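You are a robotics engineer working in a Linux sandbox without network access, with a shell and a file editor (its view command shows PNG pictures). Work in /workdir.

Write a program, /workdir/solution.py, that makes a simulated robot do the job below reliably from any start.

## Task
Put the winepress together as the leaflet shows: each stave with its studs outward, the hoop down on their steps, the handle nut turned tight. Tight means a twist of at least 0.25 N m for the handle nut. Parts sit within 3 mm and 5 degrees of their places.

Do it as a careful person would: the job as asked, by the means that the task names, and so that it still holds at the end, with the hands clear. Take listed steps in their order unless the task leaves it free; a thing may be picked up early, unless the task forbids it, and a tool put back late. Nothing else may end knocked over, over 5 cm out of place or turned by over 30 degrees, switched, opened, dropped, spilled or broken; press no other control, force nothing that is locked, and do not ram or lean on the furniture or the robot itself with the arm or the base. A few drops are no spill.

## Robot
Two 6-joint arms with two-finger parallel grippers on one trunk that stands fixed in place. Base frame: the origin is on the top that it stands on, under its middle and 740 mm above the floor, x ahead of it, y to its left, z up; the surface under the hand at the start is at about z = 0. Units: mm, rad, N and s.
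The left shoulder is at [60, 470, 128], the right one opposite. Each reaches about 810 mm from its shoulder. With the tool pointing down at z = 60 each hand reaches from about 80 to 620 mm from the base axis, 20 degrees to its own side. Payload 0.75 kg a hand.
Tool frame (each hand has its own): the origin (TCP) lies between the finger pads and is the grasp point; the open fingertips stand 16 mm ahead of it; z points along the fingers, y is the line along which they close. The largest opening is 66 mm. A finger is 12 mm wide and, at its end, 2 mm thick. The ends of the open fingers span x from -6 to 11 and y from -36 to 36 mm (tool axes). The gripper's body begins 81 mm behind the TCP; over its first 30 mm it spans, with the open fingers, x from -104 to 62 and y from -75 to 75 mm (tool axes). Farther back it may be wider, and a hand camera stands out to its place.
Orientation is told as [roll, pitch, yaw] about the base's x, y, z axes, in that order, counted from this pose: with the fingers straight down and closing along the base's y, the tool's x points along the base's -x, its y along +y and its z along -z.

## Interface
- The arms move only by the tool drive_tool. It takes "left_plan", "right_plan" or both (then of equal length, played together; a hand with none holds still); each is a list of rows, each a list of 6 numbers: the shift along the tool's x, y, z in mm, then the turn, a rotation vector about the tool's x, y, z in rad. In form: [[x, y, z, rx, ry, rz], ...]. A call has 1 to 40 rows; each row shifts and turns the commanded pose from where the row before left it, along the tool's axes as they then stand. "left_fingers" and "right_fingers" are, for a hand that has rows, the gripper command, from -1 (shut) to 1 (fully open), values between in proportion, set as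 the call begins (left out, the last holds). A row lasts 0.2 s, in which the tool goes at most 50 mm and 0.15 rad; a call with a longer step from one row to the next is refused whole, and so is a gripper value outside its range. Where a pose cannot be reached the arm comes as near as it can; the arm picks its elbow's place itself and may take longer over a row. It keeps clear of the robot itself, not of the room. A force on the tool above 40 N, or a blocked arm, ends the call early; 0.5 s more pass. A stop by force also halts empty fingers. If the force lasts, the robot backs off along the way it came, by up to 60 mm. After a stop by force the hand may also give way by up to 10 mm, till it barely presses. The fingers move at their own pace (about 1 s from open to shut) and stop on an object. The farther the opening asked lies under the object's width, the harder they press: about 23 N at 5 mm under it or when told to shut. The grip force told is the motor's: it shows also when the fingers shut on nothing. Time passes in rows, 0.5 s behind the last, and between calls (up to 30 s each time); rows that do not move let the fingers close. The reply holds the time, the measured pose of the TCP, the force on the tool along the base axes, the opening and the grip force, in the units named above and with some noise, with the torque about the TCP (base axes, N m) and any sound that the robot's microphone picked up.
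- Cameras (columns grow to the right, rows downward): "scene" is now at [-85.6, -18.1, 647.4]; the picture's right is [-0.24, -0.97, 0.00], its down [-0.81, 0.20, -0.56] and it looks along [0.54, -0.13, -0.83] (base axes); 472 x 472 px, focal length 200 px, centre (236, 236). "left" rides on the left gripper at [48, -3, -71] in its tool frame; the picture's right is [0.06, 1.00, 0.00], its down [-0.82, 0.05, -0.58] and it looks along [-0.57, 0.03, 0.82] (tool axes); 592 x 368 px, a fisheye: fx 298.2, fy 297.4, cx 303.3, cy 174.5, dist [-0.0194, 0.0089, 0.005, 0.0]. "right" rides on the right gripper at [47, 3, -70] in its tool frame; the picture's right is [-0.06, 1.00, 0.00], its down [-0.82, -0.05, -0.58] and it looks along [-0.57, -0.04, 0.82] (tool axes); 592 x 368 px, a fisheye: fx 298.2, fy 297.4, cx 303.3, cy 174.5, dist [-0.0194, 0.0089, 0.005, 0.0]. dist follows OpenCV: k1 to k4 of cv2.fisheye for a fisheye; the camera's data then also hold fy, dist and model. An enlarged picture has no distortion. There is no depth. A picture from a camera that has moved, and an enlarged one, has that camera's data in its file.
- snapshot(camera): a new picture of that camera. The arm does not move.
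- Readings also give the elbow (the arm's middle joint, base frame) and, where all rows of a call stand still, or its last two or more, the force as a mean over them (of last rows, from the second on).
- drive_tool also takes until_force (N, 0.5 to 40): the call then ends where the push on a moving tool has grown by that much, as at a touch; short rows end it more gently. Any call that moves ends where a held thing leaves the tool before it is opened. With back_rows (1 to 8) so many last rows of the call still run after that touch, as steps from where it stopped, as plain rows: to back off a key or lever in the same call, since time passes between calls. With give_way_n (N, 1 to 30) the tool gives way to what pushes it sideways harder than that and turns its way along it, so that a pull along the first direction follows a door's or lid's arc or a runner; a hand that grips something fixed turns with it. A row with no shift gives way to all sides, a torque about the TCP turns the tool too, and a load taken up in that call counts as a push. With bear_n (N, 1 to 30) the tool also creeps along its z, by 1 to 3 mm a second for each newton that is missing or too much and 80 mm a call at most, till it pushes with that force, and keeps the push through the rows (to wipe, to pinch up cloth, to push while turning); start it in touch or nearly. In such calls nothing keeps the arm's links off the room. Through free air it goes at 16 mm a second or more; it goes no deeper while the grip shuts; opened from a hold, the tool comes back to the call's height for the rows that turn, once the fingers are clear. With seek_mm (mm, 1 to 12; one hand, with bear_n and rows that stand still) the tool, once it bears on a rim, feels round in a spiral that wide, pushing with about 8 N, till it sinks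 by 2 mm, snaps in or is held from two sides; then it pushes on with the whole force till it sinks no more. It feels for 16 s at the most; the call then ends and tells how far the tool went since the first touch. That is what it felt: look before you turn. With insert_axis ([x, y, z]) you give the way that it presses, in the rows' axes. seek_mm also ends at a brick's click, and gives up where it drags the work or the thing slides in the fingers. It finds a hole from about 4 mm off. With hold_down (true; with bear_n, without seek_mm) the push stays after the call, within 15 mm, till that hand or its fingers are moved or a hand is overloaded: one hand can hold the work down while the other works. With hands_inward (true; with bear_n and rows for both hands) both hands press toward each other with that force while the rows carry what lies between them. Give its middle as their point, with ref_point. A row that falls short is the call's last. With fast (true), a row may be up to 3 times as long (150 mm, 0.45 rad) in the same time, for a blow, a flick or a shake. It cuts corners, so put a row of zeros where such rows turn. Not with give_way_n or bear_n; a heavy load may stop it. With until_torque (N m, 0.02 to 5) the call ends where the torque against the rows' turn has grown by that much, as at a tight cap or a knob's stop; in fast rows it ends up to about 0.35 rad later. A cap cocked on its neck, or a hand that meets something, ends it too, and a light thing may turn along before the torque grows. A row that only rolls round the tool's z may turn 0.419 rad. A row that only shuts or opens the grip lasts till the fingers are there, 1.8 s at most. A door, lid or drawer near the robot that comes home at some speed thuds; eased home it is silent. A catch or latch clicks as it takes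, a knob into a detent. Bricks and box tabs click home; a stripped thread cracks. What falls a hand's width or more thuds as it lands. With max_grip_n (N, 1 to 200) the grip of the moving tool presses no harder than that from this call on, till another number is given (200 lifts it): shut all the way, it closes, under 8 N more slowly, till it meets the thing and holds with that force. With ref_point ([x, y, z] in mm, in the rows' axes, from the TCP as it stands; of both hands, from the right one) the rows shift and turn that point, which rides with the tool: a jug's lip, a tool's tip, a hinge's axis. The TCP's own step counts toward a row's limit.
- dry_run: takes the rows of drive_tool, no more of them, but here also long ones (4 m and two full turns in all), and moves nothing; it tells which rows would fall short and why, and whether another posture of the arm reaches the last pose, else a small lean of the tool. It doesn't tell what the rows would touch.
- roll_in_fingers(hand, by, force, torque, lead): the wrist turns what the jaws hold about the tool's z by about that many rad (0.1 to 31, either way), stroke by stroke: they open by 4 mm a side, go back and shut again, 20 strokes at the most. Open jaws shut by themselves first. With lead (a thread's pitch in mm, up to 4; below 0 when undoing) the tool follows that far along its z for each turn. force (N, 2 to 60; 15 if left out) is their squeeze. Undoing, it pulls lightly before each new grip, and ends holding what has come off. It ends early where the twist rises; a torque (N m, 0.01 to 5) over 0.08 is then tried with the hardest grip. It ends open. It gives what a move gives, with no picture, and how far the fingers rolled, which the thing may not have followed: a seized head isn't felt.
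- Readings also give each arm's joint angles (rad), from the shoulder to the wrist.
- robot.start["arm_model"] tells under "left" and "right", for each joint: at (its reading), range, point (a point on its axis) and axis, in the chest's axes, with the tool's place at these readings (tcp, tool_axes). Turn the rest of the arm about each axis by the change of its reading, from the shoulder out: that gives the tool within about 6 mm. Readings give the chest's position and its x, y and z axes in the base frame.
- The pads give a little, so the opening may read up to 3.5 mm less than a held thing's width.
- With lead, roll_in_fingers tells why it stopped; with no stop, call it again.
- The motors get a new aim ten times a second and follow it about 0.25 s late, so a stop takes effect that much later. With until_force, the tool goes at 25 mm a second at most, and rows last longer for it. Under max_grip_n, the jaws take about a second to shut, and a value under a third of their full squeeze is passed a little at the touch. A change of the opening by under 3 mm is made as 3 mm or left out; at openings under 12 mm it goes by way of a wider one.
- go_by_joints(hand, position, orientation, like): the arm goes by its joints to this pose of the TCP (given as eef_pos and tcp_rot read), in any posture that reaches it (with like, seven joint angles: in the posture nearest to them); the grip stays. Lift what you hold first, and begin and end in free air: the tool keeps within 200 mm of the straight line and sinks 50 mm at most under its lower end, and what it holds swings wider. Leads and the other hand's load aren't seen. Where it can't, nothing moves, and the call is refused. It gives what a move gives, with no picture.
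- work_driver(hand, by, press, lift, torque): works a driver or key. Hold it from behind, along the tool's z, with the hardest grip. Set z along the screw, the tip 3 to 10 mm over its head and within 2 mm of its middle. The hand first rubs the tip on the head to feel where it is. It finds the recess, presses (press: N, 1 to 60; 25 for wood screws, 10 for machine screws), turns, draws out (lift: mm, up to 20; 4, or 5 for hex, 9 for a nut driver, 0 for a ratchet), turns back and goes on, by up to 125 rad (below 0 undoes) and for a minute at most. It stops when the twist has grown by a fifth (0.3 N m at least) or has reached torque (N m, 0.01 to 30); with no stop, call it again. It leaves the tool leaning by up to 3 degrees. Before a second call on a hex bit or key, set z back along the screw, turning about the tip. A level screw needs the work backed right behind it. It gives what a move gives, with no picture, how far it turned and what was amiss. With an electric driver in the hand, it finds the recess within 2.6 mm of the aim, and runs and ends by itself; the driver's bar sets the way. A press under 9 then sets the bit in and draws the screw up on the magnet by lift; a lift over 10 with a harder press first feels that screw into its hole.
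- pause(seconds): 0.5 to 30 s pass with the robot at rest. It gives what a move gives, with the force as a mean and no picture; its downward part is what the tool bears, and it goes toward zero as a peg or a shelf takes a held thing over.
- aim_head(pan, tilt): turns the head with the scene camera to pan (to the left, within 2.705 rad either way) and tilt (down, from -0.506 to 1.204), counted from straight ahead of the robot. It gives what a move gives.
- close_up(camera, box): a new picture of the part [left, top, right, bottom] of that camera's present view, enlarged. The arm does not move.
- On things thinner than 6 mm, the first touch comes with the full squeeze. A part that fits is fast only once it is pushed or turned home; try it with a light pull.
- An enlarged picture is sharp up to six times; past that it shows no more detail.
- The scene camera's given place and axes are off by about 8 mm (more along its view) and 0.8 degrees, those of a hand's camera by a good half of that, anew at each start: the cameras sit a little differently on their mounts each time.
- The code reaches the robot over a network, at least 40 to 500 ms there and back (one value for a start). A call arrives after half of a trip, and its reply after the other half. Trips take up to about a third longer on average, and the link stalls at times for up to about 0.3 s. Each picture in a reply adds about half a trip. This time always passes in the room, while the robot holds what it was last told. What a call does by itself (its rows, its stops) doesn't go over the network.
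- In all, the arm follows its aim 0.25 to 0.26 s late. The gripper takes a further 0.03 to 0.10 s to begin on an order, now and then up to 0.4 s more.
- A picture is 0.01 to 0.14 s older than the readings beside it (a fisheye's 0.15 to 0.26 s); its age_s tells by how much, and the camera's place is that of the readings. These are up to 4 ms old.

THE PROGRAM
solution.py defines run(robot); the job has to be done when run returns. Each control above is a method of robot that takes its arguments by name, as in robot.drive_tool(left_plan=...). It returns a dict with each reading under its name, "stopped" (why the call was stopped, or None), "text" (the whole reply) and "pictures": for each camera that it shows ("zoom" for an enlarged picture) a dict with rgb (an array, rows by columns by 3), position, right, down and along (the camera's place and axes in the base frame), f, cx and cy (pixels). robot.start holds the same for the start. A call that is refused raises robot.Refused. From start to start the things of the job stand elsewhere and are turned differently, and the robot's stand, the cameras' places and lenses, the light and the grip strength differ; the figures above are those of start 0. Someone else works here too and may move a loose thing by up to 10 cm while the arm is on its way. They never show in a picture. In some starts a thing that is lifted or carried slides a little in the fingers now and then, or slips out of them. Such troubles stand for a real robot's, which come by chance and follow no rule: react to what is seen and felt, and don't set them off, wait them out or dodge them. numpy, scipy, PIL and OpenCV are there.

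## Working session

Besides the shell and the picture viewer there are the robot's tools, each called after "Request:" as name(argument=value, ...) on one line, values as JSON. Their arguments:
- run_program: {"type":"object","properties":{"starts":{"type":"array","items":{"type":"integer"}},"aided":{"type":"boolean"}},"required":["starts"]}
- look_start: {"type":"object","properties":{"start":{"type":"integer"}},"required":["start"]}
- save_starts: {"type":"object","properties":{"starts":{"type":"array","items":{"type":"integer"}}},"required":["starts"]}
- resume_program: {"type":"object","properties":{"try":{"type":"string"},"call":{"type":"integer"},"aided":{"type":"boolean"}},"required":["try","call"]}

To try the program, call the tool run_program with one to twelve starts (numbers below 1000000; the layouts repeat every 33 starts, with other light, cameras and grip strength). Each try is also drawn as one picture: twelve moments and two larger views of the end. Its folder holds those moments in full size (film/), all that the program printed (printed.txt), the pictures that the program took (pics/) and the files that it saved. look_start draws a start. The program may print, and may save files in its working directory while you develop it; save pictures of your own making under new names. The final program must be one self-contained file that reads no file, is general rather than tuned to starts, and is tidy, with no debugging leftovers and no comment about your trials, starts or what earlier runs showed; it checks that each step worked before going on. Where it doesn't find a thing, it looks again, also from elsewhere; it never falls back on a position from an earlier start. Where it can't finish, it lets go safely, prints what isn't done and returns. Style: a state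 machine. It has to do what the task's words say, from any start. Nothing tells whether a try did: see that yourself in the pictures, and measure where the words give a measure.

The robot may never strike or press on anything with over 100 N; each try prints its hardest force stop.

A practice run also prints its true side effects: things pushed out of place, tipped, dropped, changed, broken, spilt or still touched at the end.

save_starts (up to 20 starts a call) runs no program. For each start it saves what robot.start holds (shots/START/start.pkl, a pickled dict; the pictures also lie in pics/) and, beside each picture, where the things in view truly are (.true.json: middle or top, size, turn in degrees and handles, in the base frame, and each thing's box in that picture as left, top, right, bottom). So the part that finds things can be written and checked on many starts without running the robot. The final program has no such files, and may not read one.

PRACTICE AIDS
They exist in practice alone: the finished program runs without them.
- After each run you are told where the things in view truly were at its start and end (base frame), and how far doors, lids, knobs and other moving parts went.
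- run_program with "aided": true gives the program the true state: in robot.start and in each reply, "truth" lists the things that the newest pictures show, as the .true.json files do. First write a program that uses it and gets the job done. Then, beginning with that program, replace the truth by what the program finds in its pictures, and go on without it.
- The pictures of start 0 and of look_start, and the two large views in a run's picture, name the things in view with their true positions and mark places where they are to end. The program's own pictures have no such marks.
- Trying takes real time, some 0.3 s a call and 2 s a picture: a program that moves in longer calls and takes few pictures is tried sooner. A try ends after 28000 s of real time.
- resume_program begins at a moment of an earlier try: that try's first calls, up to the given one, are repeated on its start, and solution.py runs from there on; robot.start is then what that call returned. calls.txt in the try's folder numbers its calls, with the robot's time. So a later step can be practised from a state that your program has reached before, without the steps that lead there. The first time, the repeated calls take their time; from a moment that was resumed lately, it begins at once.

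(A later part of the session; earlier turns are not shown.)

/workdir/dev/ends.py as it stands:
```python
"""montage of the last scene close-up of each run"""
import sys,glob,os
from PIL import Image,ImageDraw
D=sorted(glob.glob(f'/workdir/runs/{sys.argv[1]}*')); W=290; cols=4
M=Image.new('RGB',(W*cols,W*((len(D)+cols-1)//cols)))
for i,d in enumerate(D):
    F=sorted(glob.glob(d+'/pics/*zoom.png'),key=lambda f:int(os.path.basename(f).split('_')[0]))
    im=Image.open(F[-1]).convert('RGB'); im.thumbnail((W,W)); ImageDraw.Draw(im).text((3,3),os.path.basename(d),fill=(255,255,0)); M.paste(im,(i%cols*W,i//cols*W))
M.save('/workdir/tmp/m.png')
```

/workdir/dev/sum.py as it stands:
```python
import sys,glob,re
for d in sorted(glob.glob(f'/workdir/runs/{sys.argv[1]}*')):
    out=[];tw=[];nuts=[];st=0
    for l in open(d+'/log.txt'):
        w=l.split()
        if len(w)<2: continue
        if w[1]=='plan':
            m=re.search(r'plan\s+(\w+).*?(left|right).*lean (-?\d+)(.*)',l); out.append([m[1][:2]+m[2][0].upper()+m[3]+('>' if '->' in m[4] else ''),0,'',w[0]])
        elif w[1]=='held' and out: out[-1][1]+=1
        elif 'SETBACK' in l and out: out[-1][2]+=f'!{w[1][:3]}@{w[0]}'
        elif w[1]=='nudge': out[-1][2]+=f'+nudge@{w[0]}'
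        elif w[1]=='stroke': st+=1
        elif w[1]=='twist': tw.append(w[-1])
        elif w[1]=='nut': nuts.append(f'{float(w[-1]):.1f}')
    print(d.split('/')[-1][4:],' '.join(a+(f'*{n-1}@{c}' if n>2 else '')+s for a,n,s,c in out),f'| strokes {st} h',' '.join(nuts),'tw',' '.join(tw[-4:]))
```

```bash
cd /workdir; cat src/65_errand.py src/70_nut.py
```

```text
# ---------------------------------------------------------------- moving a part

AT_REST = (10.0, 10.0, 3.0, 0.005, 0.005, 0.12)
NEARLY_THERE = (1.5, 1.5, 1.5, 0.004, 0.004, 0.006)
HELD_FAST = (1.0, 1.0, 1.0, 0.03, 0.008, 0.03)
IN_HAND = (7.0, 1.0, 10.0, 0.08, 0.15, 0.04)
SLIDES = [(0, 0, -down) for down in (0, 4, 8, 12, 16, 20)] + [(x, y, 0) for x, y in ((5, 0), (-5, 0), (0, 5), (0, -5))]
IN_PLACE = (1.0, 1.0, 1.0, 0.01, 0.01, 0.02)
LET_GO = (3.0, 3.0, 5.0, 0.05, 0.05, 0.05)
MISSES = [(0, 0, z) for z in (5, 10, 15)] + [(x, y) for x in (-2, 2) for y in (-2, 2)]
PROBES = [np.zeros(3)] * 2 + [(0.8 + 0.25 * k) * heading(2.4 * k) for k in range(8)]
PUSH = 1.5


def check_rest(room, arm, part):
    """Finds how a part that was just let go has come to rest."""
    fit = room.fit_twice_seen(arm, part, IN_PLACE, LET_GO, MISSES)
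    note("check", fit, fit.x[:6], fit.x[6:])
    if fit.support < 0.5:
        raise Setback(f"the {part.kind.name} is not where it was left")
    part.pose = fit.pose


class Errand:
    """One part's way, in one hand, from where it rests to another place.

    The load is the part in the tool's frame while it is held, and the goal is where the arm finds that it has to go.
    """

    def __init__(self, room, part, take, leave):
        self.room, self.part, self.take, self.leave = room, part, take, leave
        self.arm, self.hold, self.name = take.arm, take.hold, part.kind.name
        self.load, self.goal = None, leave.frame

    @property
    def held(self):
        return self.load.at(self.arm.tool @ self.load.pose)

    def tool_for(self, frame):
        return frame @ inverse(self.load.pose)

    def height_over(self, frame):
        return self.held.pose[2, 3] - frame[2, 3]

    def is_feasible(self):
        """Whether there is a clear way for the part, and the robot will let the hand take it."""
        arm, take, leave = self.arm, self.take, self.leave
        space = self.room.space(arm, self.hold.width, self.part.at(self.hold.pose), [self.part])
        if space.route(take.posture(take.place.stroke), leave.posture(leave.place.stroke)) is None:
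            return False
        self.room.park(self.room.other(arm))
        nearer = shifted(self.hold.tool_for(take.frame), 5.0 * unit(arm.base.middle - self.part.middle))
        corners = self.room.space(arm, self.hold.opening).route(arm.angles, arm.posture(backed_off(nearer)))
        return corners is not None and arm.is_allowed(corners + [arm.posture(nearer), take.posture(take.place.stroke)])

    def approach(self):
        """Brings the open fingers over the part, and finds it anew with the hand's camera."""
        arm, part = self.arm, self.part
        part.pose = self.take.frame
        arm.set_fingers(self.hold.opening)
        self.room.space(arm, self.hold.opening).go(arm.posture(backed_off(self.hold.tool_for(part.pose))))
        for _ in range(3):
            expected = part.pose
            self.sight_part()
            if turn_of(part.pose, expected) > 0.6:
                raise Setback(f"the {self.name} is another way round")
            arm.glide(backed_off(self.hold.tool_for(part.pose)))
            if length(part.pose[:3, 3] - expected[:3, 3]) < 10:
                return
        raise Setback(f"the {self.name} does not stay put")

    def sight_part(self):
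        part, group = self.part, self.room.group_of(self.part)
        others, view = self.room.things(*group), self.arm.look(part.points, 40.0)
        guesses = [moved(group, shifted(part.pose, [x, y, 0])) for x in (0, -9, 9) for y in (0, -9, 9)]
        found = moved(group, best_fit([view], guesses, AT_REST, 10.0, others).pose)
        if part.kind is STAVE:
            _, found = fit_facing([view], found, AT_REST, others)
        fit = fit_things([view], found[:1], NEARLY_THERE, 3.0, others + found[1:])
        note("seen", fit, difference(fit.pose, part.pose, part.shape.middle), round(fit.merit, 2))
        if fit.support < 0.5:
            raise Setback(f"the {self.name} is not where it was")
        for thing, place in zip(group[1:], found[1:]):
            thing.pose = levelled(place.pose, thing.pose[2, 3])
        part.pose = fit.pose

    def grasp(self):
        arm, tool = self.arm, self.hold.tool_for(self.part.pose)
        arm.glide(backed_off(tool, 7.0))
        arm.settle(tool, tolerance=1.3, tries=3)
        width = arm.set_fingers(0.0)
        note("grasp", None, difference(arm.tool, tool, FINGERTIP), width)
        if not -4.5 < width - self.hold.width < 2.0:
            raise Setback(f"the fingers did not close on the {self.name}")
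        self.load = self.part.at(inverse(arm.tool) @ self.part.pose)
        self.load.pose[1, 3] = self.hold.pose[1, 3]
        self.room.forget(self.part)
        arm.glide(raised(arm.tool, self.take.place.stroke), 10.0)

    def holds_on(self):
        return self.load is not None and self.arm.opening > max(self.hold.width - 4.5, 1.5)

    def examine(self, drift=None):
        """Finds how the part sits in the fingers.

        Near the press the scene camera helps. The drift is how far the arm finds the press from where that camera
        does, with its spread; the spread left after the pictures of the part is taken up in the goal.
        """
        if not self.holds_on():
            raise Setback(f"the {self.name} has slipped out of the fingers")
        room, guess = self.room, self.load.pose
        near, tool = self.arm.look(self.held.points, 15.0), self.arm.tool
        sights = [Sight(near, self.part.shape, lambda x: tool @ nudged(guess, x, FINGERTIP), room.things() + near.robot_parts)]
        shift, spread = drift or (np.zeros(3), np.full(3, 0.01))
        if drift:
            sights.append(room.second_sight(self.held, sights[0], shift))
        starts = [np.r_[(slide @ tool[:3, :3]) * [1, 0, 1], 0, turn] for slide in SLIDES for turn in (0, -0.1, 0.1)]
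        fit = surest_fit(sights, np.r_[HELD_FAST, spread], np.r_[IN_HAND, spread], starts)
        note("held", fit, fit.x[:6], fit.x[6:], [len(sight.hits) for sight in sights])
        if fit.support < 0.45:
            raise Setback(f"the {self.name} is not to be seen in the hand")
        self.load.pose, self.goal = inverse(tool) @ fit.pose, shifted(self.leave.frame, shift + fit.x[6:])

    def carry(self):
        self.examine()
        above = self.tool_for(raised(self.leave.frame, self.leave.place.stroke))
        self.room.space(self.arm, self.hold.width, self.load).go(self.arm.posture(above))

    def sight_drift(self):
        """How far from its known place the hand's camera finds the part's seat, and how sure that is."""
        point = self.leave.frame[:3, 3]
        if self.part.kind is STAVE:
            view = self.arm.look([point], 60.0)
            fit = fit_things([view], [self.room.pan], NEARLY_THERE, 3.0, self.room.fitted + [self.held], point)
            note("goal", fit, fit.x)
            if fit.support > 0.6:
                return fit.x[:3], np.sqrt(np.diag(fit.covariance)[:3]) + 0.2
        return np.zeros(3), DRIFT

    def push_down(self, frame, start, end, pace):
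        tools = [self.tool_for(raised(frame, height)) for height in (start, end)]
        note("hover", None, difference(inverse(frame) @ self.held.pose, np.eye(4)))
        self.arm.follow(self.arm.line(*tools, pace), touching=True)
        note("push", None, difference(inverse(frame) @ self.held.pose, np.eye(4)), round(end, 1), self.arm.reading("contact_force"))
        return self.height_over(frame)

    def lower(self):
        """Takes the part straight down to its place. Where it stands on an edge instead, it tries a little aside."""
        depth, end = self.leave.place.depth, self.leave.slide - (0.0 if self.leave.slide else PUSH)
        entry, low_enough = max(depth - 8.0, end), self.leave.slide + np.clip(0.3 * depth, 3.0, 6.0)
        for aside in PROBES:
            self.examine(self.sight_drift() if depth else None)
            frame = shifted(self.goal, aside)
            self.arm.glide(self.tool_for(raised(frame, depth + 11.0)), 8.0)
            self.arm.glide(self.tool_for(raised(frame, depth + 5.0)), 3.0)
            height = self.push_down(frame, depth + 4.0, entry, 2.0)
            if height < depth - 3.0 and entry > end:
                height = self.push_down(frame, entry, end, 8.0)
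            if height < low_enough and self.holds_on():
                self.goal = frame
                return
            self.arm.glide(self.tool_for(raised(frame, depth + 14.0)), 8.0, touching=True)
        raise Setback(f"the {self.name} does not go in")

    def thread(self):
        """Turns the nut on to its thread under a light push, and tries it with a light pull."""
        arm, turn = self.arm, self.leave.place.turn
        frames = [raised(screwed(self.goal, part * turn), -PUSH) for part in eased(turn / 0.1)]
        arm.follow([arm.posture(self.tool_for(frame)) for frame in frames], touching=True)
        tool = arm.tool
        arm.glide(raised(tool, 7.0), 3.0, touching=True)
        note("pull", None, difference(arm.tool, tool, FINGERTIP), self.height_over(self.goal), arm.reading("contact_force"))
        if arm.tool[2, 3] - tool[2, 3] > 4.0:
            raise Setback("the handle nut has not taken the thread")
        arm.glide(tool, 3.0, touching=True)

    def release(self):
        self.part.pose = screwed(self.leave.frame, self.leave.place.turn)
        self.room.loose.append(self.part)
        self.let_go()

    def let_go(self):
        """Opens the fingers and draws them back."""
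        arm, self.load = self.arm, None
        arm.set_fingers(max(self.hold.opening, arm.opening))
        arm.glide(backed_off(arm.tool), touching=True)

    def draw_out(self):
        """Lifts the part straight up, clear of any socket or spindle."""
        rise = self.leave.place.stroke - self.height_over(self.leave.frame)
        self.arm.glide(raised(self.arm.tool, float(np.clip(rise, 10.0, self.leave.place.stroke))), 8.0, touching=True)

    def turn_aside(self):
        """Makes for a free spot on the table instead."""
        mover = Mover(self.room, self.part)
        stops = [stop for rest in mover.rests([self.arm]) for stop in mover.stops(rest, [(self.arm, self.hold)]).values()]
        self.leave = min(stops, key=lambda stop: stop.cost, default=self.leave)


def nudge_hoop(room, hoop, seat):
    """Pushes the hoop, which has some play on the staves, to the middle of its seat with the shut fingers."""
    outward = bearing_of(hoop.pose[:3, 3] - seat[:3, 3])
    mover = Mover(room, hoop)
    place = Place([standing(seat[:3, 3], outward + turn) for turn in (-0.2, 0.0, 0.2)])
    for stop in sorted(mover.stops(place, mover.ways(HOOP_NUDGES)).values(), key=lambda stop: stop.cost)[:1]:
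        arm, tool = stop.arm, stop.hold.tool_for(stop.frame)
        beside = shifted(tool, 8.0 * stop.frame[:3, 0])
        room.park(room.other(arm))
        arm.set_fingers(0.0)
        room.space(arm, 0.0).go(arm.posture(backed_off(beside, 30.0)))
        arm.glide(beside, 8.0)
        arm.glide(shifted(tool, 4.0 * stop.frame[:3, 0]), 2.0)
        arm.glide(tool, 1.0, touching=True)
        note("nudge", None, difference(arm.tool, tool, FINGERTIP), round(outward, 2), stop.cost)
        arm.glide(beside, 4.0, touching=True)
        arm.glide(backed_off(beside, 30.0), touching=True)
        check_rest(room, arm, hoop)


# ---------------------------------------------------------------- tightening the nut

FORK_OPENING, FORK_PLAY = 54.0, 1.0
HANDLE_LEVEL = 30.0
ON_SPINDLE = (0.5, 0.5, 3.0, 0.005, 0.005, 1.0)
ROLL_LIMIT = 2.6
TWIST = 0.55
MOST_STROKES = 22


class Fork:
    """Screws the nut down. The open fingers straddle its handle, and the wrist rolls it on by half turns.

    The fingers come from straight above, or lean from the shoulder's side as little as the arm's reach allows.
    """

    def __init__(self, room, nut, level):
        self.room, self.nut, self.level = room, nut, level
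        self.arm = min(room.arms, key=lambda arm: length(arm.chain.shoulder - nut.middle))
        self.strokes, self.friction = 0, 0.0
        for self.lean in np.arange(0.0, 0.45, 0.04):
            angles = self.arm.chain.solve(self.tool(0.0, lifted=True))
            if angles is not None and angles[2] - self.arm.chain.crook > 0.5:
                break

    @property
    def height(self):
        return self.nut.pose[2, 3] - self.level

    @property
    def rolled(self):
        """The wrist's angle, counted clockwise as seen from above."""
        return self.arm.chain.sense * self.arm.angles[5]

    @property
    def twist(self):
        return float(self.arm.reading("wrist_torque") @ -self.arm.tool[:3, 2]) - self.friction

    def tool(self, yaw, lifted):
        """The tool's pose with the fingers to either side of a handle at this yaw, or just clear above it."""
        middle = self.nut.pose[:3, 3] + HANDLE_LEVEL * UP
        along = leaning(bearing_of(middle - self.arm.chain.shoulder), self.lean)[:, 2]
        across = unit(np.cross(along, heading(yaw)))
        depth = -17.0 - 28.0 * math.tan(self.lean) if lifted else 7.0 + 20.0 * math.tan(self.lean)
        return pose(middle + (depth - FINGERTIP[2]) * along, np.c_[np.cross(across, along), across, along])

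    def sight(self):
        """Finds how high the nut is and how its handle stands."""
        nut = self.nut
        starts = [(0, 0, z, 0, 0, yaw) for z in (-2, 2) for yaw in np.arange(-1.5, 1.6, 0.3)]
        fit = self.room.fit_twice_seen(self.arm, nut, ON_SPINDLE, ON_SPINDLE, starts)
        note("nut", fit, fit.x[:6], self.height + fit.x[2])
        if fit.support < 0.5:
            raise Setback("the handle nut is not to be seen on the spindle")
        nut.pose = standing(np.r_[self.room.pan.pose[:2, 3], fit.pose[2, 3]], yaw_of(fit.pose))

    def wound_back(self, lifted):
        """The joint angles that put the fork over the handle, with the wrist rolled back."""
        postures = [self.arm.posture(self.tool(yaw_of(self.nut.pose) + turn, lifted)) for turn in (0, math.pi)]
        return min(postures, key=lambda angles: abs(self.arm.chain.sense * angles[5] + ROLL_LIMIT / 2))

    def hover(self):
        arm, angles = self.arm, self.wound_back(lifted=True)
        if abs(arm.opening - FORK_OPENING) > 3:
            arm.set_fingers(FORK_OPENING)
        if length(arm.tool[:3, 3] - arm.chain.forward(angles)[:3, 3]) > 10:
            self.room.park(self.room.other(arm))
            self.room.space(arm, FORK_OPENING).go(angles)
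        elif abs(arm.angles[5] - angles[5]) > 0.1:
            arm.travel([angles])

    def roll(self, end, step, **options):
        others, rolls = self.arm.angles[:5], np.linspace(self.rolled, end, 2 + int(abs(end - self.rolled) / step))
        return self.arm.follow([np.r_[others, self.arm.chain.sense * roll] for roll in rolls[1:]], touching=True, **options)

    def stroke(self):
        """Turns the nut on as far as the wrist goes, and tells whether it came to a stop on the way."""
        arm, self.strokes = self.arm, self.strokes + 1
        self.hover()
        if self.strokes % 4 == 1:
            self.sight()
            self.hover()
        arm.glide(arm.chain.forward(self.wound_back(lifted=False)), 10.0)
        start = self.rolled
        self.roll(start + FORK_PLAY / 2, 0.14)
        self.friction += self.twist
        stopped = self.roll(ROLL_LIMIT, 0.14 if self.height > 2 * PITCH else 0.1, until_torque=0.25)
        self.nut.pose = screwed(self.nut.pose, max(self.rolled - start - FORK_PLAY, 0.0))
        note("stroke", None, None, round(self.lean, 2), round(self.height, 1), round(self.friction, 2), round(self.twist, 2), stopped)
        return stopped is not None

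    def pull_tight(self):
        """Rolls on in small steps, and tells whether the twist has reached its mark twice running."""
        arm, start, reached = self.arm, self.rolled, 0
        for _ in range(20):
            if reached == 2 or self.rolled > ROLL_LIMIT + 0.25:
                break
            arm.drive([arm.command @ standing([0, 0, 0], 0.03)] * 3)
            reached = reached + 1 if self.twist > TWIST else 0
            note("twist", None, None, round(self.rolled - start, 3), round(self.twist, 2))
        self.nut.pose = screwed(self.nut.pose, self.rolled - start)
        return reached == 2

    def withdraw(self):
        """Eases the fingers off the handle and lifts them clear."""
        arm = self.arm
        self.roll(self.rolled - FORK_PLAY / 2, 0.14)
        arm.glide(pose(self.tool(0.0, lifted=True)[:3, 3], arm.tool[:3, :3]), 10.0, touching=True)
```

```bash
cd /workdir; cat src/80_job.py; cat dev/dbg.py; cat dev/res.sh; cat dev/build.sh; cat dev/lg.sh; cat dev/off.py
```

```text
# ---------------------------------------------------------------- the job

MOST_ATTEMPTS = 14
STARTING_TURN = 1.0
HOOP_PLAY = 1.7


class Seat:
    """Where a part belongs, in the pan's frame, and the height of what it has to be lowered into or over."""

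    def __init__(self, kind, frame, top, most_slide=0.0, turn=0.0):
        self.kind, self.frame, self.depth, self.most_slide, self.turn = kind, frame, top - frame[2, 3], most_slide, turn

    def place(self, pan):
        frame = pan.pose @ self.frame
        return Place([frame] if self.kind is STAVE else turned_every_way(frame), self.depth, self.most_slide, self.turn)

    def guesses(self, pan):
        """The poses in which a part may sit here, or be stuck on its way down."""
        yaws = np.arange(0.0, math.pi, 0.35) if self.kind is NUT else (0.0, math.pi)[:1 + (self.kind is STAVE)]
        return [pan.pose @ self.frame @ standing(rise * UP, yaw) for rise in np.arange(0.0, self.depth, 10.0) for yaw in yaws]

    def misfit(self, part, pan):
        """How far a part is beside this seat, over it and turned from it."""
        frame = inverse(pan.pose @ self.frame) @ part.pose
        return length(frame[:2, 3]), frame[2, 3], turn_of(frame, np.eye(4)) if self.kind is STAVE else tilt_of(frame)

    def is_filled_by(self, part, pan):
        aside, above, turn = self.misfit(part, pan)
        return aside < 5.0 and -5.0 < above < 3.0 and turn < 4 * DEGREE


def leaflet_order():
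    stack = (DISC, PLATE, SPACER, SPACER, WASHER)
    levels = FLOOR + np.cumsum([0.0] + [kind.height for kind in stack])
    on_spindle = [Seat(kind, pose(level * UP), SPINDLE_TOP, 52.0) for kind, level in zip(stack, levels)]
    staves = [Seat(STAVE, SOCKETS[index], SOCKET_TOP) for index in (4, 5, 3, 6, 2, 7, 1, 8, 0, 9)]
    hoop = Seat(HOOP, pose((FLOOR + STAVE_STEP) * UP), FLOOR + STAVE_LENGTH, 20.0)
    nut = Seat(NUT, pose((levels[-1] + THREAD_START) * UP), SPINDLE_TOP, turn=STARTING_TURN)
    return on_spindle[:4] + staves + [hoop] + on_spindle[4:] + [nut]


class State(Enum):
    WAKE = auto()
    CALIBRATE = auto()
    SURVEY = auto()
    SEARCH = auto()
    CHOOSE = auto()
    APPROACH = auto()
    GRASP = auto()
    CARRY = auto()
    LOWER = auto()
    THREAD = auto()
    RELEASE = auto()
    CHECK = auto()
    CENTRE = auto()
    TURN = auto()
    TIGHTEN = auto()
    RECOVER = auto()
    FINISH = auto()
    DONE = auto()


class Job:
    """The state machine. Each state has a method of its name that returns the next state.

    Seats holds what is still to be fitted, in order. Errands and setbacks are counted for the seat in hand.
    """

    def __init__(self, robot):
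        self.room, self.state, self.seats = Room(robot), State.WAKE, leaflet_order()
        self.troubles = (Setback, robot.Refused)
        self.errand, self.fork, self.calibrated, self.tight = None, None, False, False
        self.errands, self.setbacks, self.nudges = [], 0, 0

    def step(self):
        try:
            self.state = getattr(self, self.state.name.lower())()
        except self.troubles as trouble:
            print(f"{self.state.name.lower()}: {trouble}")
            self.setbacks += 1
            self.state = State.RECOVER if self.setbacks + len(self.errands) < MOST_ATTEMPTS else State.FINISH

    def wake(self):
        for arm in self.room.arms:
            arm.travel([arm.home])
        self.room.head.aim(0.2 * math.sin(2.0 * self.setbacks), HEAD_TILT)
        self.room.find_pan()
        self.room.survey()
        return State.CALIBRATE

    def calibrate(self):
        calibration = Calibration(self.room)
        for arm in self.room.arms:
            calibration.calibrate(arm)
            self.room.park(arm)
        self.room.align_head()
        self.calibrated = True
        return State.SURVEY

    def survey(self):
        room = self.room
        if self.seats and self.errands:
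            room.find_among(self.seats[0].kind, [self.seats[0].guesses(room.pan)], ON_PRESS, room.scene_view)
        room.survey()
        return State.SEARCH if self.seats and room.missing(self.seats[0].kind) else State.CHOOSE

    def search(self):
        """Looks with the hands' cameras at the seat, behind the press and the rack, and then all over the table."""
        room, seat = self.room, self.seats[0]
        room.search(seat.kind, (room.pan.pose @ seat.frame)[:3, 3], [seat.guesses(room.pan)])
        behind = [(thing.middle + 140.0 * unit(thing.middle - room.head.eye[:3, 3])) * [1, 1, 0]
                  for thing in (room.pan, room.rack) if thing]
        for point in behind + [np.array([x, y, 0.0]) for y in (450, 150, -150, -450) for x in (220, 520)]:
            if room.missing(seat.kind):
                room.search(seat.kind, point, [])
        return State.CHOOSE

    def choose(self):
        if not self.seats:
            return State.TURN
        room, seat = self.room, self.seats[0]
        parts = [part for part in room.loose if part.kind is seat.kind]
        for part in parts:
            if seat.is_filled_by(part, room.pan):
                return self.accept(part)
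        if not parts:
            raise Setback(f"no {seat.kind.name} is in sight")
        if self.setbacks + len(self.errands) >= MOST_ATTEMPTS:
            return State.FINISH
        self.errand = self.plan([part for part in parts if part not in room.racked] or parts, seat.place(room.pan))
        self.errands.append(self.errand)
        note("plan", None, None, describe(self))
        return State.APPROACH

    def plan(self, parts, target):
        """The easiest errand for one of some parts. A hold that was tried before for this seat counts as harder."""
        parts = sorted(parts, key=lambda part: -length(part.middle - self.room.arms[1].chain.shoulder))
        tried = Counter((errand.arm, errand.hold) for errand in self.errands)
        plans = [(cost + 8.0 * rank + 10.0 * tried[take.arm, take.hold], Errand(self.room, part, take, leave))
                 for rank, part in enumerate(dict.fromkeys((parts[0], parts[-1])))
                 for cost, take, leave in Mover(self.room, part).choices(target)]
        for _, errand in sorted(plans, key=lambda plan: plan[0])[:16]:
            if errand.is_feasible():
                return errand
        raise Setback(f"no arm can take the {parts[0].kind.name} to its place")

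    def accept(self, part):
        """Counts a part as fitted and goes on to the next seat, once the hoop is centred."""
        room, seat = self.room, self.seats[0]
        if seat.kind is HOOP and seat.misfit(part, room.pan)[0] > HOOP_PLAY and self.nudges < 3:
            return State.CENTRE
        room.forget(part)
        room.fitted.append(part)
        if seat.kind is NUT:
            self.fork = Fork(room, part, seat.frame[2, 3] - THREAD_START)
        self.seats, self.errands, self.setbacks = self.seats[1:], [], 0
        return State.CHOOSE

    def approach(self):
        self.errand.approach()
        return State.GRASP

    def grasp(self):
        self.errand.grasp()
        return State.CARRY

    def carry(self):
        self.errand.carry()
        return State.LOWER

    def lower(self):
        self.errand.lower()
        return State.THREAD if self.errand.leave.place.turn else State.RELEASE

    def thread(self):
        self.errand.thread()
        return State.RELEASE

    def release(self):
        self.errand.release()
        return State.CHECK

    def check(self):
        errand = self.errand
        check_rest(self.room, errand.arm, errand.part)
        if errand.leave.place.depth and not self.seats[0].is_filled_by(errand.part, self.room.pan):
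            raise Setback(f"the {errand.name} does not sit right")
        self.errand = None
        return State.CHOOSE

    def centre(self):
        self.nudges += 1
        hoop = next(part for part in self.room.loose if part.kind is HOOP)
        nudge_hoop(self.room, hoop, self.room.pan.pose @ self.seats[0].frame)
        return State.CHOOSE

    def turn(self):
        if self.fork.strokes == MOST_STROKES:
            return State.FINISH
        if self.fork.stroke():
            return State.TIGHTEN
        self.fork.withdraw()
        return State.TURN

    def tighten(self):
        reached = self.fork.pull_tight()
        self.fork.withdraw()
        self.fork.sight()
        self.tight = reached and self.fork.height < 2.0
        return State.FINISH if self.tight else State.TURN

    def recover(self):
        """Tries again with a part that is still held, or clears the hands away and takes stock."""
        errand = self.errand
        if errand and errand.holds_on() and self.setbacks < MOST_ATTEMPTS // 2:
            if self.setbacks % 2 == 0:
                errand.turn_aside()
            errand.draw_out()
            return State.CARRY
        if errand:
            self.errand = None
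            self.room.forget(errand.part)
            errand.let_go()
        for arm in self.room.arms:
            self.room.park(arm)
        return State.SURVEY if self.calibrated else State.WAKE

    def finish(self):
        """Sets down what is still held, takes the hands away, and tells what is not done."""
        errand, steps = self.errand, []
        if errand and errand.holds_on():
            steps += [errand.draw_out, errand.turn_aside, errand.carry, errand.lower]
        steps += [errand.let_go] if errand else []
        for step in steps + [partial(self.room.park, arm) for arm in self.room.arms]:
            try:
                step()
            except self.troubles as trouble:
                print(f"finish: {trouble}")
        undone = [f"{count} x {name} not fitted" for name, count in Counter(seat.kind.name for seat in self.seats).items()]
        undone += [] if self.tight else ["the handle nut not tight"]
        print("Not done: " + ", ".join(undone) if undone else "The winepress is together and its nut is tight.")
        return State.DONE


def run(robot):
    job = Job(robot)
    while job.state is not State.DONE:
        job.step()


import pickle,time,os,glob,traceback,io
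from PIL import Image
np.set_printoptions(precision=1,suppress=True,linewidth=170)
CALLS=[0]; LOG=[]
def drawfit(view,fits,scale=1.0):
    im=cv2.resize(np.clip(view.rgb,0,255).astype(np.uint8),None,fx=scale,fy=scale,interpolation=cv2.INTER_CUBIC)
    for f in fits:
      for s in f.sights:
        if s.view is not view or not len(s.points): continue
        u=(view.pixels_of(apply(s.placing(f.x),s.points))+0.5)*scale-0.5
        for p,h in zip(u,s.hits): cv2.circle(im,(int(round(p[0]*8)),int(round(p[1]*8))),8,(0,255,0) if h>0.4 else (0,120,255),-1,cv2.LINE_AA,3)
    return im
def log(*a):
    with open('log.txt','a') as f: print(CALLS[0],*a,file=f)
def note(tag,fit,d=None,*more):
    if not LOG: return
    if fit is not None:
        for k,v in enumerate({id(s.view):s.view for s in fit.sights}.values()):
            n=f'n{CALLS[0]:04d}_{tag}'
            while os.path.exists(n+'.jpg'): n+='+'
            Image.fromarray(drawfit(v,[fit])).save(n+'.jpg',quality=90)
    log(' ',tag,'' if fit is None else f'{fit.support:.2f}/{fit.samples}','' if d is None else np.array(d)*([1,1,1,57.3,57.3,57.3] if len(d)==6 else 1),*more)
def describe(job):
    e=job.errand; h=e.hold.pose
    return f"{e.name} {e.arm.name} {e.part.pose[:3,3].round()} cost {e.take.cost:.0f}/{e.leave.cost:.0f} slide {e.leave.slide:.0f} lean {np.degrees(np.arctan2(-h[0,2],-h[2,2])):.0f} "+("" if e.leave.place.depth else f"-> {e.leave.frame[:3,3]}")
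class Counting:
    def __init__(s,robot): s.r=robot; s.start=robot.start; s.Refused=robot.Refused
    def __getattr__(s,n):
        f=getattr(s.r,n)
        def g(**k):
            r=f(**k)
            CALLS[0]+=1
            with open('replies.pkl','ab') as o: pickle.dump((CALLS[0],n,k,{**r,'pictures':{c:{a:b for a,b in p.items() if a!='rgb'} for c,p in r.get('pictures',{}).items() if c=='zoom'}}),o)
            if r.get('stopped') or 'out of reach' in r.get('text','') or 'fall short' in r.get('text','') or 'sound' in r.get('text','').lower() or 'heard' in r.get('text','').lower(): log('  TEXT',n,r.get('stopped'),' | '.join(l for l in r['text'].split('\n') if not l.startswith(('left_','right_','chest','head pan','clock')))[:400])
            return r
        return g
def registry(robot):
    R={id(robot):'ROBOT',id(robot.Refused):'robot.Refused'}
    for n,v in list(globals().items()):
        if isinstance(v,(Kind,Shape)) or isinstance(v,type) and v.__module__==Kind.__module__: R[id(v)]=n
        if isinstance(v,Kind): R[id(v.shape)]=n+'.shape'
    N={id(v):n for n,v in globals().items() if isinstance(v,Kind)}
    for n,H in (('HOLDS',HOLDS),('RIGHTING_HOLDS',RIGHTING_HOLDS)):
        for k,hs in H.items():
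            for i,h in enumerate(hs): R[id(h)]=f'{n}[{N[id(k)]}][{i}]'
    for m in State: R[id(m)]='State.'+m.name
    return R
def dump(job,name):
    R=registry(job.room.link.robot)
    class P(pickle.Pickler):
        def persistent_id(s,o):
            if isinstance(o,np.ndarray) and o.size>100000: return f'np.zeros({o.shape},np.uint8)'
            return R.get(id(o))
    with open(name,'wb') as f: P(f).dump(job)
def restore(robot,name):
    class U(pickle.Unpickler):
        def persistent_load(s,p): return robot if p=='ROBOT' else eval(p,globals(),{'robot':robot})
    return U(open(name,'rb')).load()
def begin(robot):
    robot=Counting(robot); LOG.append(1); os.makedirs('ck',exist_ok=True)
    if robot.start['clock']>0:
        name=open('/workdir/tmp/resume').read().strip(); CALLS[0]=int(os.path.basename(name)[:4]); job=restore(robot,name)
        PATCH(job); return job
    return Job(robot)
PATCH=lambda job: None
UNTIL=lambda job: False
def drive_job(job):
    while job.state is not State.DONE and not UNTIL(job):
        dump(job,f'ck/{CALLS[0]:04d}_{job.state.name}.pkl'); t=time.process_time(); st=job.state; n=job.setbacks
        job.step(); log(st.name,f"{job.room.link.readings['clock']:.0f}s cpu {time.process_time()-t:.1f}",'SETBACK' if job.setbacks>n else '')
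    dump(job,f'ck/{CALLS[0]:04d}_{job.state.name}.pkl'); print('seats left',len(job.seats),'calls',CALLS[0])
def run(robot):
    drive_job(begin(robot))
#!/bin/bash
# usage: res.sh run call state [extra files]  -> builds a dev program that resumes at that checkpoint
cd /workdir; f=$(ls runs/$1*/ck/$(printf %04d $2)_$3.pkl) || exit 1; echo /workdir/$f > tmp/resume; shift 3; dev/build.sh 99 dev/dbg.py "$@"
#!/bin/bash
# usage: build.sh [upto] [extra files...]
cd /workdir; upto=${1:-99}; shift
: > solution.py
for f in src/*.py; do b=$(basename $f); [[ "${b:0:2}" > "$upto" ]] || cat $f >> solution.py; done
for f in "$@"; do cat $f >> solution.py; done
python -c "import ast;ast.parse(open('/workdir/solution.py').read())" && wc -l solution.py
#!/bin/bash
# usage: lg.sh run [regex] [tail]
cd /workdir; grep -E "${2:-.}" runs/$1*/log.txt | grep -vE "^[0-9]+ [A-Z]+ [0-9]+s cpu [0-9.]+ $" | tail -${3:-60} | sed -E 's/ +/ /g' | cut -c1-${4:-170}
import sys,time; sys.path.insert(0,'/workdir/dev')
from core import pic,save,plot
import glob,os
for _f in sorted(glob.glob('/workdir/src/*.py'))+['/workdir/dev/dbg.py']: exec(compile(open(_f).read(),_f,'exec'))
FITS=[]
def note(tag,fit,d=None,*more):
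    if fit is not None: FITS.append(fit)
    print(CALLS[0],tag,'' if fit is None else f'{fit.support:.2f}/{fit.samples}','' if d is None else np.array(d)*([1,1,1,57.3,57.3,57.3] if len(d)==6 else 1),*more)
@lru_cache(3)
def replies(run):
    R={}
    if os.path.exists(f'{run}/replies.pkl'):
        with open(f'{run}/replies.pkl','rb') as f:
            while True:
                try: c,n,k,r=pickle.load(f); R[c]=(n,k,r)
                except EOFError: break
    return R
def picname(run,call):
    C=[c for c,v in replies(run).items() if v[0]=='close_up']; F=sorted(glob.glob(run+'/pics/*zoom.png'),key=lambda f:int(os.path.basename(f).split('_')[0]))
    return F[C.index(call)-len(C)]
class Replay:
    class Refused(Exception): pass
    def __init__(s,run): s.run=run; s.R=replies(run)
    def __getattr__(s,n):
        def g(**k):
            CALLS[0]+=1; m,_,r=s.R[CALLS[0]]; assert m==n,(CALLS[0],m,n)
            if n=='close_up': r['pictures']['zoom']['rgb']=pic(picname(s.run,CALLS[0]))['rgb']
            return r
        return g
def ck(run,call,state='*'):
    run=glob.glob(f'/workdir/runs/{run}*')[0]; CALLS[0]=call
    return restore(Replay(run),sorted(glob.glob(f'{run}/ck/{call:04d}_{state}.pkl'),key=os.path.getmtime)[-1])
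def hand_view(run,call,arm,opening):
    p=pic(picname(glob.glob(f'/workdir/runs/{run}*')[0],call)); tool=arm.chain.forward(arm.chain.solve(camera_pose(p)@inverse(arm.read_mount))+arm.offsets)
    return View(p,tool@arm.mount,arm.camera.table,[Thing(fingers_shape(opening),tool)]),tool
def show(fits,cols=3,scale=.66): save([drawfit(f.sights[0].view,[f],scale) for f in fits],'/workdir/tmp/m.png',cols)
```

```bash
cd /workdir; ls runs | tail -14; python dev/sum.py 033 | cut -c1-420; python dev/ends.py 033
```

```text
032_start74
032_start75
033_start76
033_start77
033_start78
033_start79
033_start80
033_start81
033_start82
033_start83
033_start84
033_start85
033_start86
033_start87
start76 drR0 prR0 spR15 spR0 stL35 stL25 stL-0> stR15 stL15 stL0> stR15 stL-15 stL35 stL0 stL15 stL15 hoR0 thR25 haL25*3@549 | strokes 13 h 10.2 6.9 3.6 -0.4 -0.1 tw 0.43 0.49 0.55 0.63
start77 drL15 prL45 spL35 spR0> spL0 stL-0 stL-0 stL-0 stL-0!GRA@312 stL15 stL0 stL-0 stL0 stL-0 stL0 stL0 hoL25 thL0 haL-35 | strokes 13 h 9.7 6.4 3.0 -0.9 -0.6 tw 0.39 0.49 0.57 0.63
start78 drR25 prR25 spR25 spR25 stL0 stL0 stL0 stL15 stL0 stL15 stL-0 stL-15 stL-0 stL-0 hoR15 thL0 haL0 | strokes 12 h 9.7 6.3 2.8 -0.4 tw 0.47 0.55 0.61 0.66
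start79 drR15 prR25 spR15 spR15 stL35 stL25*2@217 stL-0> stR15 stL-15 stL0> stR-0 stL-15 stL35 stL-15 stL25 stL15*2@486 hoR-0 thR25 haL35 | strokes 13 h 9.3 7.0 3.5 0.1 -0.6 tw 0.2 0.34 0.6 0.64
start80 drR15 prR25 spR15!CHO@192 spR15 stL-0> stR15 stL-25 stL-0> stR15 stL15 stL45*2@502 stL-15 stL25 stL0*3@590 stL15 stL15 hoR0!CHO@712 thL25 haR35 | strokes 12 h 9.6 6.0 2.6 -0.1 tw 0.49 0.52 0.59 0.67
start81 drR25 prR25 spR25 spR-25 stL-0> stR25*3@208 stL35 stL-0> stR15 stL25 stL-0> stR15 stL-25 stL-35*2@439 stL0>!CHE@497 stL-65>*65@524!LOW@599!LOW@663!LOW@727!LOW@789!LOW@854!LOW@918 stL-0> stR25 stL25 stL25 hoR15 thR25 haL45 | strokes 13 h 9.4 6.3 3.0 -0.5 -0.3 tw 0.31 0.51 0.64 0.64
start82 drR15 prR15 spR15 spR15 stL0 stL0 stL0 stL15 stL0 stL35 stL0 stL-35 stL15 stL-15 hoR0 thL15 haL15 | strokes 12 h 10.0 5.6 2.8 -0.2 tw 0.46 0.49 0.57 0.66
start83 drR0 prR0 spR0 spR0 stL0> stR0 stL0>*3@245 stR15*2@281 stL0> stR0 stR35*2@368 stL0> stR0 stL0> stR15 stL0> stR-0 stL0> stR-0 stL45 stL0> stR-0 hoR0 thR25 haR15!CAR@750!CHO@828!CHO@904!CHO@980!CHO@1055!CHO@1131!CHO@1207!CHO@1282!CHO@1357!CHO@1433!CHO@1510!CHO@1585!CHO@1661 | strokes 0 h  tw 
start84 drL25 prR-35 spR35!GRA@151 spR-25 spR-25 stL15 stL15 stL-0> stR25 stL-0 stL15 stL-0 stL15 stL0 stL0 stL0 hoR15 thL-15 haL15 | strokes 12 h 9.6 5.4 2.2 -0.8 tw 0.47 0.54 0.61 0.66
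start85 drR15 prR15 spR15 spR15!APP@170 spR-15 stL-25 stL15 stL-0> stR0 stL-15 stL-0> stR0 stL0 stL35 stL15 stL25 stL15 hoR-0!CHO@564 thL25 haL25 | strokes 13 h 10.7 6.8 3.5 0.3 0.0 tw 0.31 0.48 0.55 0.57
start86 drR25 prR25 spR15 spR15 stL-15 stL15 stL35 stL-0!APP@276 stL0 stL-25 stL0 stL15 stL0 stL0 stL0 hoR-0!CHO@505 thL15 haL-25 | strokes 12 h 9.6 6.0 2.6 -0.7 tw 0.48 0.48 0.58 0.66
start87 drR15 prR-15 spR15 spR15 stL15 stL25 stL15 stL35 stL-15 stL0> stR-0 stL-15 stL0> stR0 stL15 stL0> stR15 hoR-0 thR15 haL25 | strokes 13 h 9.8 6.7 2.8 0.3 -0.7 tw 0.45 0.55 0.59 0.7
```

```bash
cd /workdir; dev/lg.sh 033_start83 . 2000 200 | awk '$1>=735 && $1<=830'; cat dev/core.py | head -60
```

```text
737 check 0.89/89 [ 0.8 0.4 0.4 -0. 0. -0. ] [0.1 0.1 0.1]
738 plan handle nut right [139. -80. -0.] cost 2/1 slide 0 lean 15 
742 seen 0.79/121 [ 0.8 0.5 -0.5 0. -0.2 -0.3] 0.66
746 grasp [ 0.2 -0.1 -0.2 0.3 0. 0. ] 13.5
749 held 0.89/104 [ 0. -0.4 -0. -0.5 -0. -0. ] [0. 0. 0.] [104]
750 TEXT drive_tool stopped in row 5 (right hand): the held thing left the tool; the commanded pose is now the measured one right joints allow a turn about the tool's z of: [1.745, -4.189] | stopped i
750 CARRY 1223s cpu 0.8 SETBACK
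756 find 0.32/124 [ 353.1 -136.6 192.7] handle nut 0.11
759 facing [59. 59.]
759 rack 0.61/196 [323.1 178.1 1.7] 0.5902398865199784
761 find 0.47/123 [ 127.7 -150.8 -0. ] handle nut 0.4
762 find 0.18/131 [228.9 612.2 -0. ] handle nut 0.17
763 find 0.32/132 [269.9 611.3 -0. ] handle nut 0.19
764 find 0.38/130 [ 733.4 -688.4 0. ] handle nut 0.21
765 find 0.22/105 [188.2 572.1 -0. ] handle nut 0.14
769 find 0.26/126 [ 351.1 -139. 194.7] handle nut 0.12
771 find 0.27/88 [ 141. -146.8 -0. ] handle nut 0.15
772 find 0.16/85 [ 237.4 -124. -0. ] handle nut 0.12
773 find 0.19/83 [ 140.7 -146.8 0. ] handle nut 0.11
778 find 0.37/126 [306.9 565.4 -0. ] handle nut 0.14
788 find 0.25/77 [203.7 563.8 -0. ] handle nut 0.14
793 find 0.17/117 [370.9 565. -0. ] handle nut 0.14
794 find 0.25/117 [363. 564.8 -0. ] handle nut 0.19
799 find 0.34/90 [ 272.1 -258.7 -0. ] handle nut 0.26
800 find 0.34/126 [305.3 -58.6 0. ] handle nut 0.17
801 find 0.35/126 [305.2 -58.5 -0. ] handle nut 0.18
802 find 0.18/132 [ 254.1 -234.5 -0. ] handle nut 0.13
803 find 0.23/42 [ 161.3 -136.4 0. ] handle nut 0.14
813 find 0.31/117 [ 138.1 -165.1 -0. ] handle nut 0.18
814 find 0.20/128 [257.8 -94.6 -0. ] handle nut 0.17
815 find 0.35/117 [ 130. -164.6 -0. ] handle nut 0.2
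828 find 0.19/133 [ 726. -577.4 0. ] handle nut 0.09
828 CHOOSE 1309s cpu 0.0 SETBACK
import glob, json, pickle, os, sys
from PIL import Image
def load(upto='99', ns=None):
    ns={"note":lambda *a:None,"describe":lambda j:0} if ns is None else ns
    for f in sorted(glob.glob('/workdir/'+os.environ.get('SRC','src')+'/*.py')):
        if os.path.basename(f)[:2]<=upto: exec(compile(open(f).read(),f,'exec'),ns)
    return ns
import numpy as np, cv2
def pic(path):
    d=json.load(open(path[:-4]+'.json')); d={k:(np.array(v) if isinstance(v,list) else v) for k,v in d.items()}
    d['rgb']=np.array(Image.open(path).convert('RGB')); return d
def draw(view,sights,x,scale=2,gain=1.0):
    im=cv2.resize(np.clip(view.rgb*gain,0,255).astype(np.uint8),None,fx=scale,fy=scale,interpolation=cv2.INTER_CUBIC)
    for s in sights:
        if s.view is not view or not s.measured or not len(s.points): continue
        T=s.placing(x); u=(view.project(s.points@T[:3,:3].T+T[:3,3])+0.5)*scale-0.5
        hits=getattr(s,'hits',np.zeros(len(u)))
        if len(hits)!=len(u): hits=np.zeros(len(u))
        for p,h in zip(u,hits):
            cv2.circle(im,(int(round(p[0]*8)),int(round(p[1]*8))),8 if scale>=1.5 else 6,(0,255,0) if h>0.4 else (0,120,255),-1,cv2.LINE_AA,3)
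    return im
def save(ims,out,cols=2):
    h=max(i.shape[0] for i in ims); w=max(i.shape[1] for i in ims); rows=(len(ims)+cols-1)//cols
    M=np.zeros((rows*h,cols*w,3),np.uint8)
    for k,i in enumerate(ims): M[k//cols*h:k//cols*h+i.shape[0],k%cols*w:k%cols*w+i.shape[1]]=i
    Image.fromarray(M).save(out)
def plot(series,w=560,h=170,title=''):
    im=np.full((h,w,3),255,np.uint8); cols=[(220,0,0),(0,0,0),(0,0,255),(0,160,0),(200,120,0)]
    lo=min(min(s) for s in series); hi=max(max(s) for s in series)+1e-9; n=max(len(s) for s in series)
    for s,c in zip(series,cols):
        p=np.c_[np.arange(len(s))/max(n-1,1)*(w-1),(hi-np.array(s))/(hi-lo)*(h-8)+4]
        cv2.polylines(im,[(p*8).astype(np.int32)],False,c,1,cv2.LINE_AA,3)
    cv2.putText(im,f'{title} {lo:.1f}..{hi:.1f}',(3,12),0,.4,(0,100,0),1,cv2.LINE_AA); im[-1]=0; im[:,-1]=0
    return im
```

View /workdir/tmp/m.png

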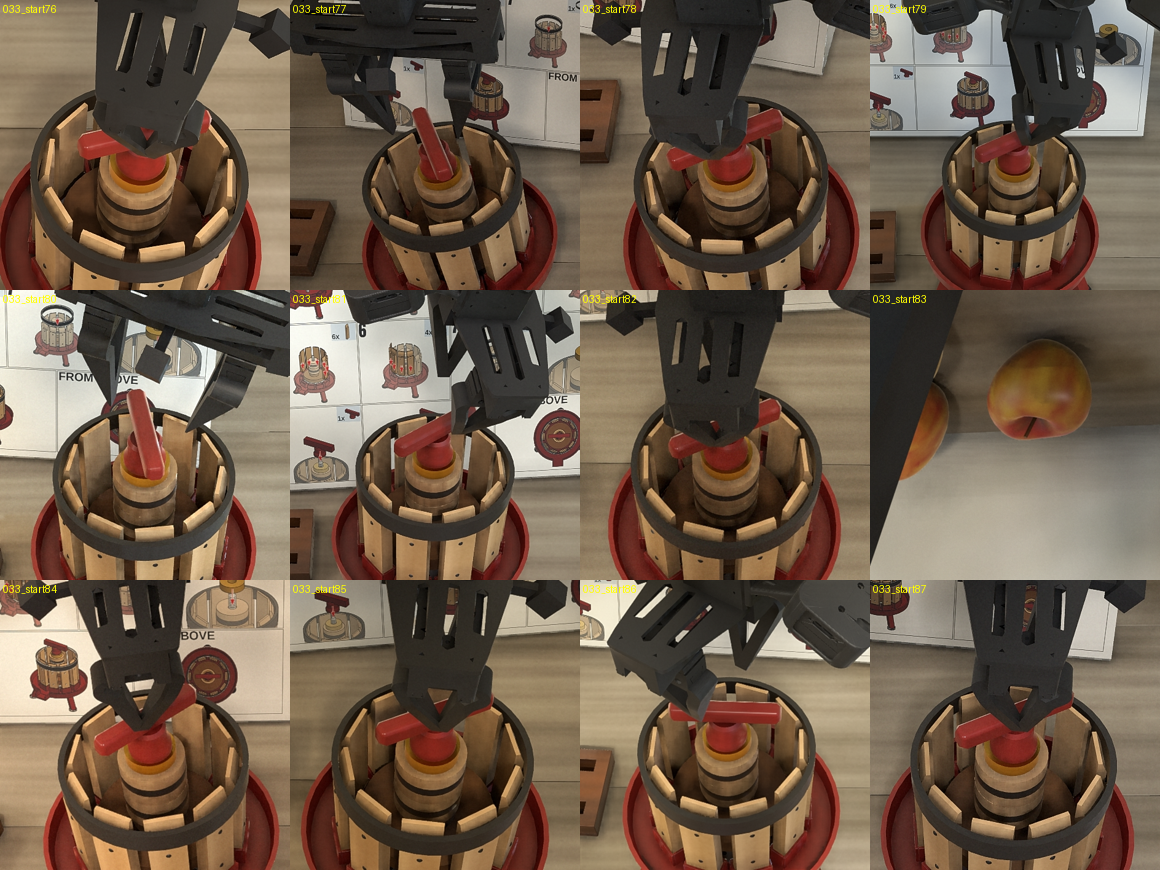

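```bash
cd /workdir; ls runs/033_start83 | grep -v '^n[0-9]' ; ls runs/033_start83 | grep -E '^n07[4-9]'; cat dev/mont.py; ls runs/033_start83/ck | tail -60 | tr '\n' ' '; cat runs/033_start83/printed.txt | head -20
```

```text
calls.txt
ck
film
film.png
log.txt
pics
printed.txt
replies.pkl
solution.py
n0742_seen.jpg
n0749_held.jpg
n0756_find.jpg
n0759_rack.jpg
n0761_find.jpg
n0762_find.jpg
n0763_find.jpg
n0764_find.jpg
n0765_find.jpg
n0769_find.jpg
n0771_find.jpg
n0772_find.jpg
n0773_find.jpg
n0778_find.jpg
n0788_find.jpg
n0793_find.jpg
n0794_find.jpg
n0799_find.jpg
import sys
from PIL import Image, ImageDraw
def mont(files,out,cols=3,scale=1.0,label=True):
    ims=[Image.open(f).convert('RGB') for f in files]
    w=max(i.width for i in ims); h=max(i.height for i in ims)
    w=int(w*scale);h=int(h*scale)
    rows=(len(ims)+cols-1)//cols
    M=Image.new('RGB',(w*cols,h*rows))
    for k,i in enumerate(ims):
        i=i.resize((int(i.width*scale),int(i.height*scale)),Image.LANCZOS)
        if label: ImageDraw.Draw(i).text((3,3),'/'.join(files[k].split('/')[-3:]),fill=(255,255,0))
        M.paste(i,((k%cols)*w,(k//cols)*h))
    M.save(out)
if __name__=='__main__':
    mont(sys.argv[4:],sys.argv[1],int(sys.argv[2]),float(sys.argv[3]))
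0713_APPROACH.pkl 0718_GRASP.pkl 0722_CARRY.pkl 0725_LOWER.pkl 0732_RELEASE.pkl 0734_CHECK.pkl 0737_CHOOSE.pkl 0738_APPROACH.pkl 0743_GRASP.pkl 0747_CARRY.pkl 0750_RECOVER.pkl 0754_SURVEY.pkl 0765_SEARCH.pkl 0828_CHOOSE.pkl 0828_RECOVER.pkl 0829_SURVEY.pkl 0840_SEARCH.pkl 0904_CHOOSE.pkl 0904_RECOVER.pkl 0905_SURVEY.pkl 0916_SEARCH.pkl 0980_CHOOSE.pkl 0980_RECOVER.pkl 0981_SURVEY.pkl 0992_SEARCH.pkl 1055_CHOOSE.pkl 1055_RECOVER.pkl 1056_SURVEY.pkl 1067_SEARCH.pkl 1131_CHOOSE.pkl 1131_RECOVER.pkl 1132_SURVEY.pkl 1143_SEARCH.pkl 1207_CHOOSE.pkl 1207_RECOVER.pkl 1208_SURVEY.pkl 1219_SEARCH.pkl 1282_CHOOSE.pkl 1282_RECOVER.pkl 1283_SURVEY.pkl 1294_SEARCH.pkl 1357_CHOOSE.pkl 1357_RECOVER.pkl 1358_SURVEY.pkl 1369_SEARCH.pkl 1433_CHOOSE.pkl 1433_RECOVER.pkl 1434_SURVEY.pkl 1445_SEARCH.pkl 1510_CHOOSE.pkl 1510_RECOVER.pkl 1511_SURVEY.pkl 1522_SEARCH.pkl 1585_CHOOSE.pkl 1585_RECOVER.pkl 1586_SURVEY.pkl 1597_SEARCH.pkl 1661_CHOOSE.pkl 1661_FINISH.pkl 1662_DONE.pkl carry: the right arm was stopped: stopped in row 5 (right hand): the held thing left the tool; the commanded pose is now the measured one
choose: no handle nut is in sight
choose: no handle nut is in sight
choose: no handle nut is in sight
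choose: no handle nut is in sight
choose: no handle nut is in sight
choose: no handle nut is in sight
choose: no handle nut is in sight
choose: no handle nut is in sight
choose: no handle nut is in sight
choose: no handle nut is in sight
choose: no handle nut is in sight
choose: no handle nut is in sight
Not done: 1 x handle nut not fitted, the handle nut not tight
seats left 1 calls 1662
```

```bash
cd /workdir; R=runs/033_start83; python dev/mont.py tmp/m.png 3 0.66 $R/n0749_held.jpg $R/n0761_find.jpg $R/n0771_find.jpg $R/n0773_find.jpg $R/n0803_find.jpg $R/n0813_find.jpg && python -c "
from PIL import Image; print(Image.open('/workdir/tmp/m.png').size)"
```

```text
(1170, 780)
```

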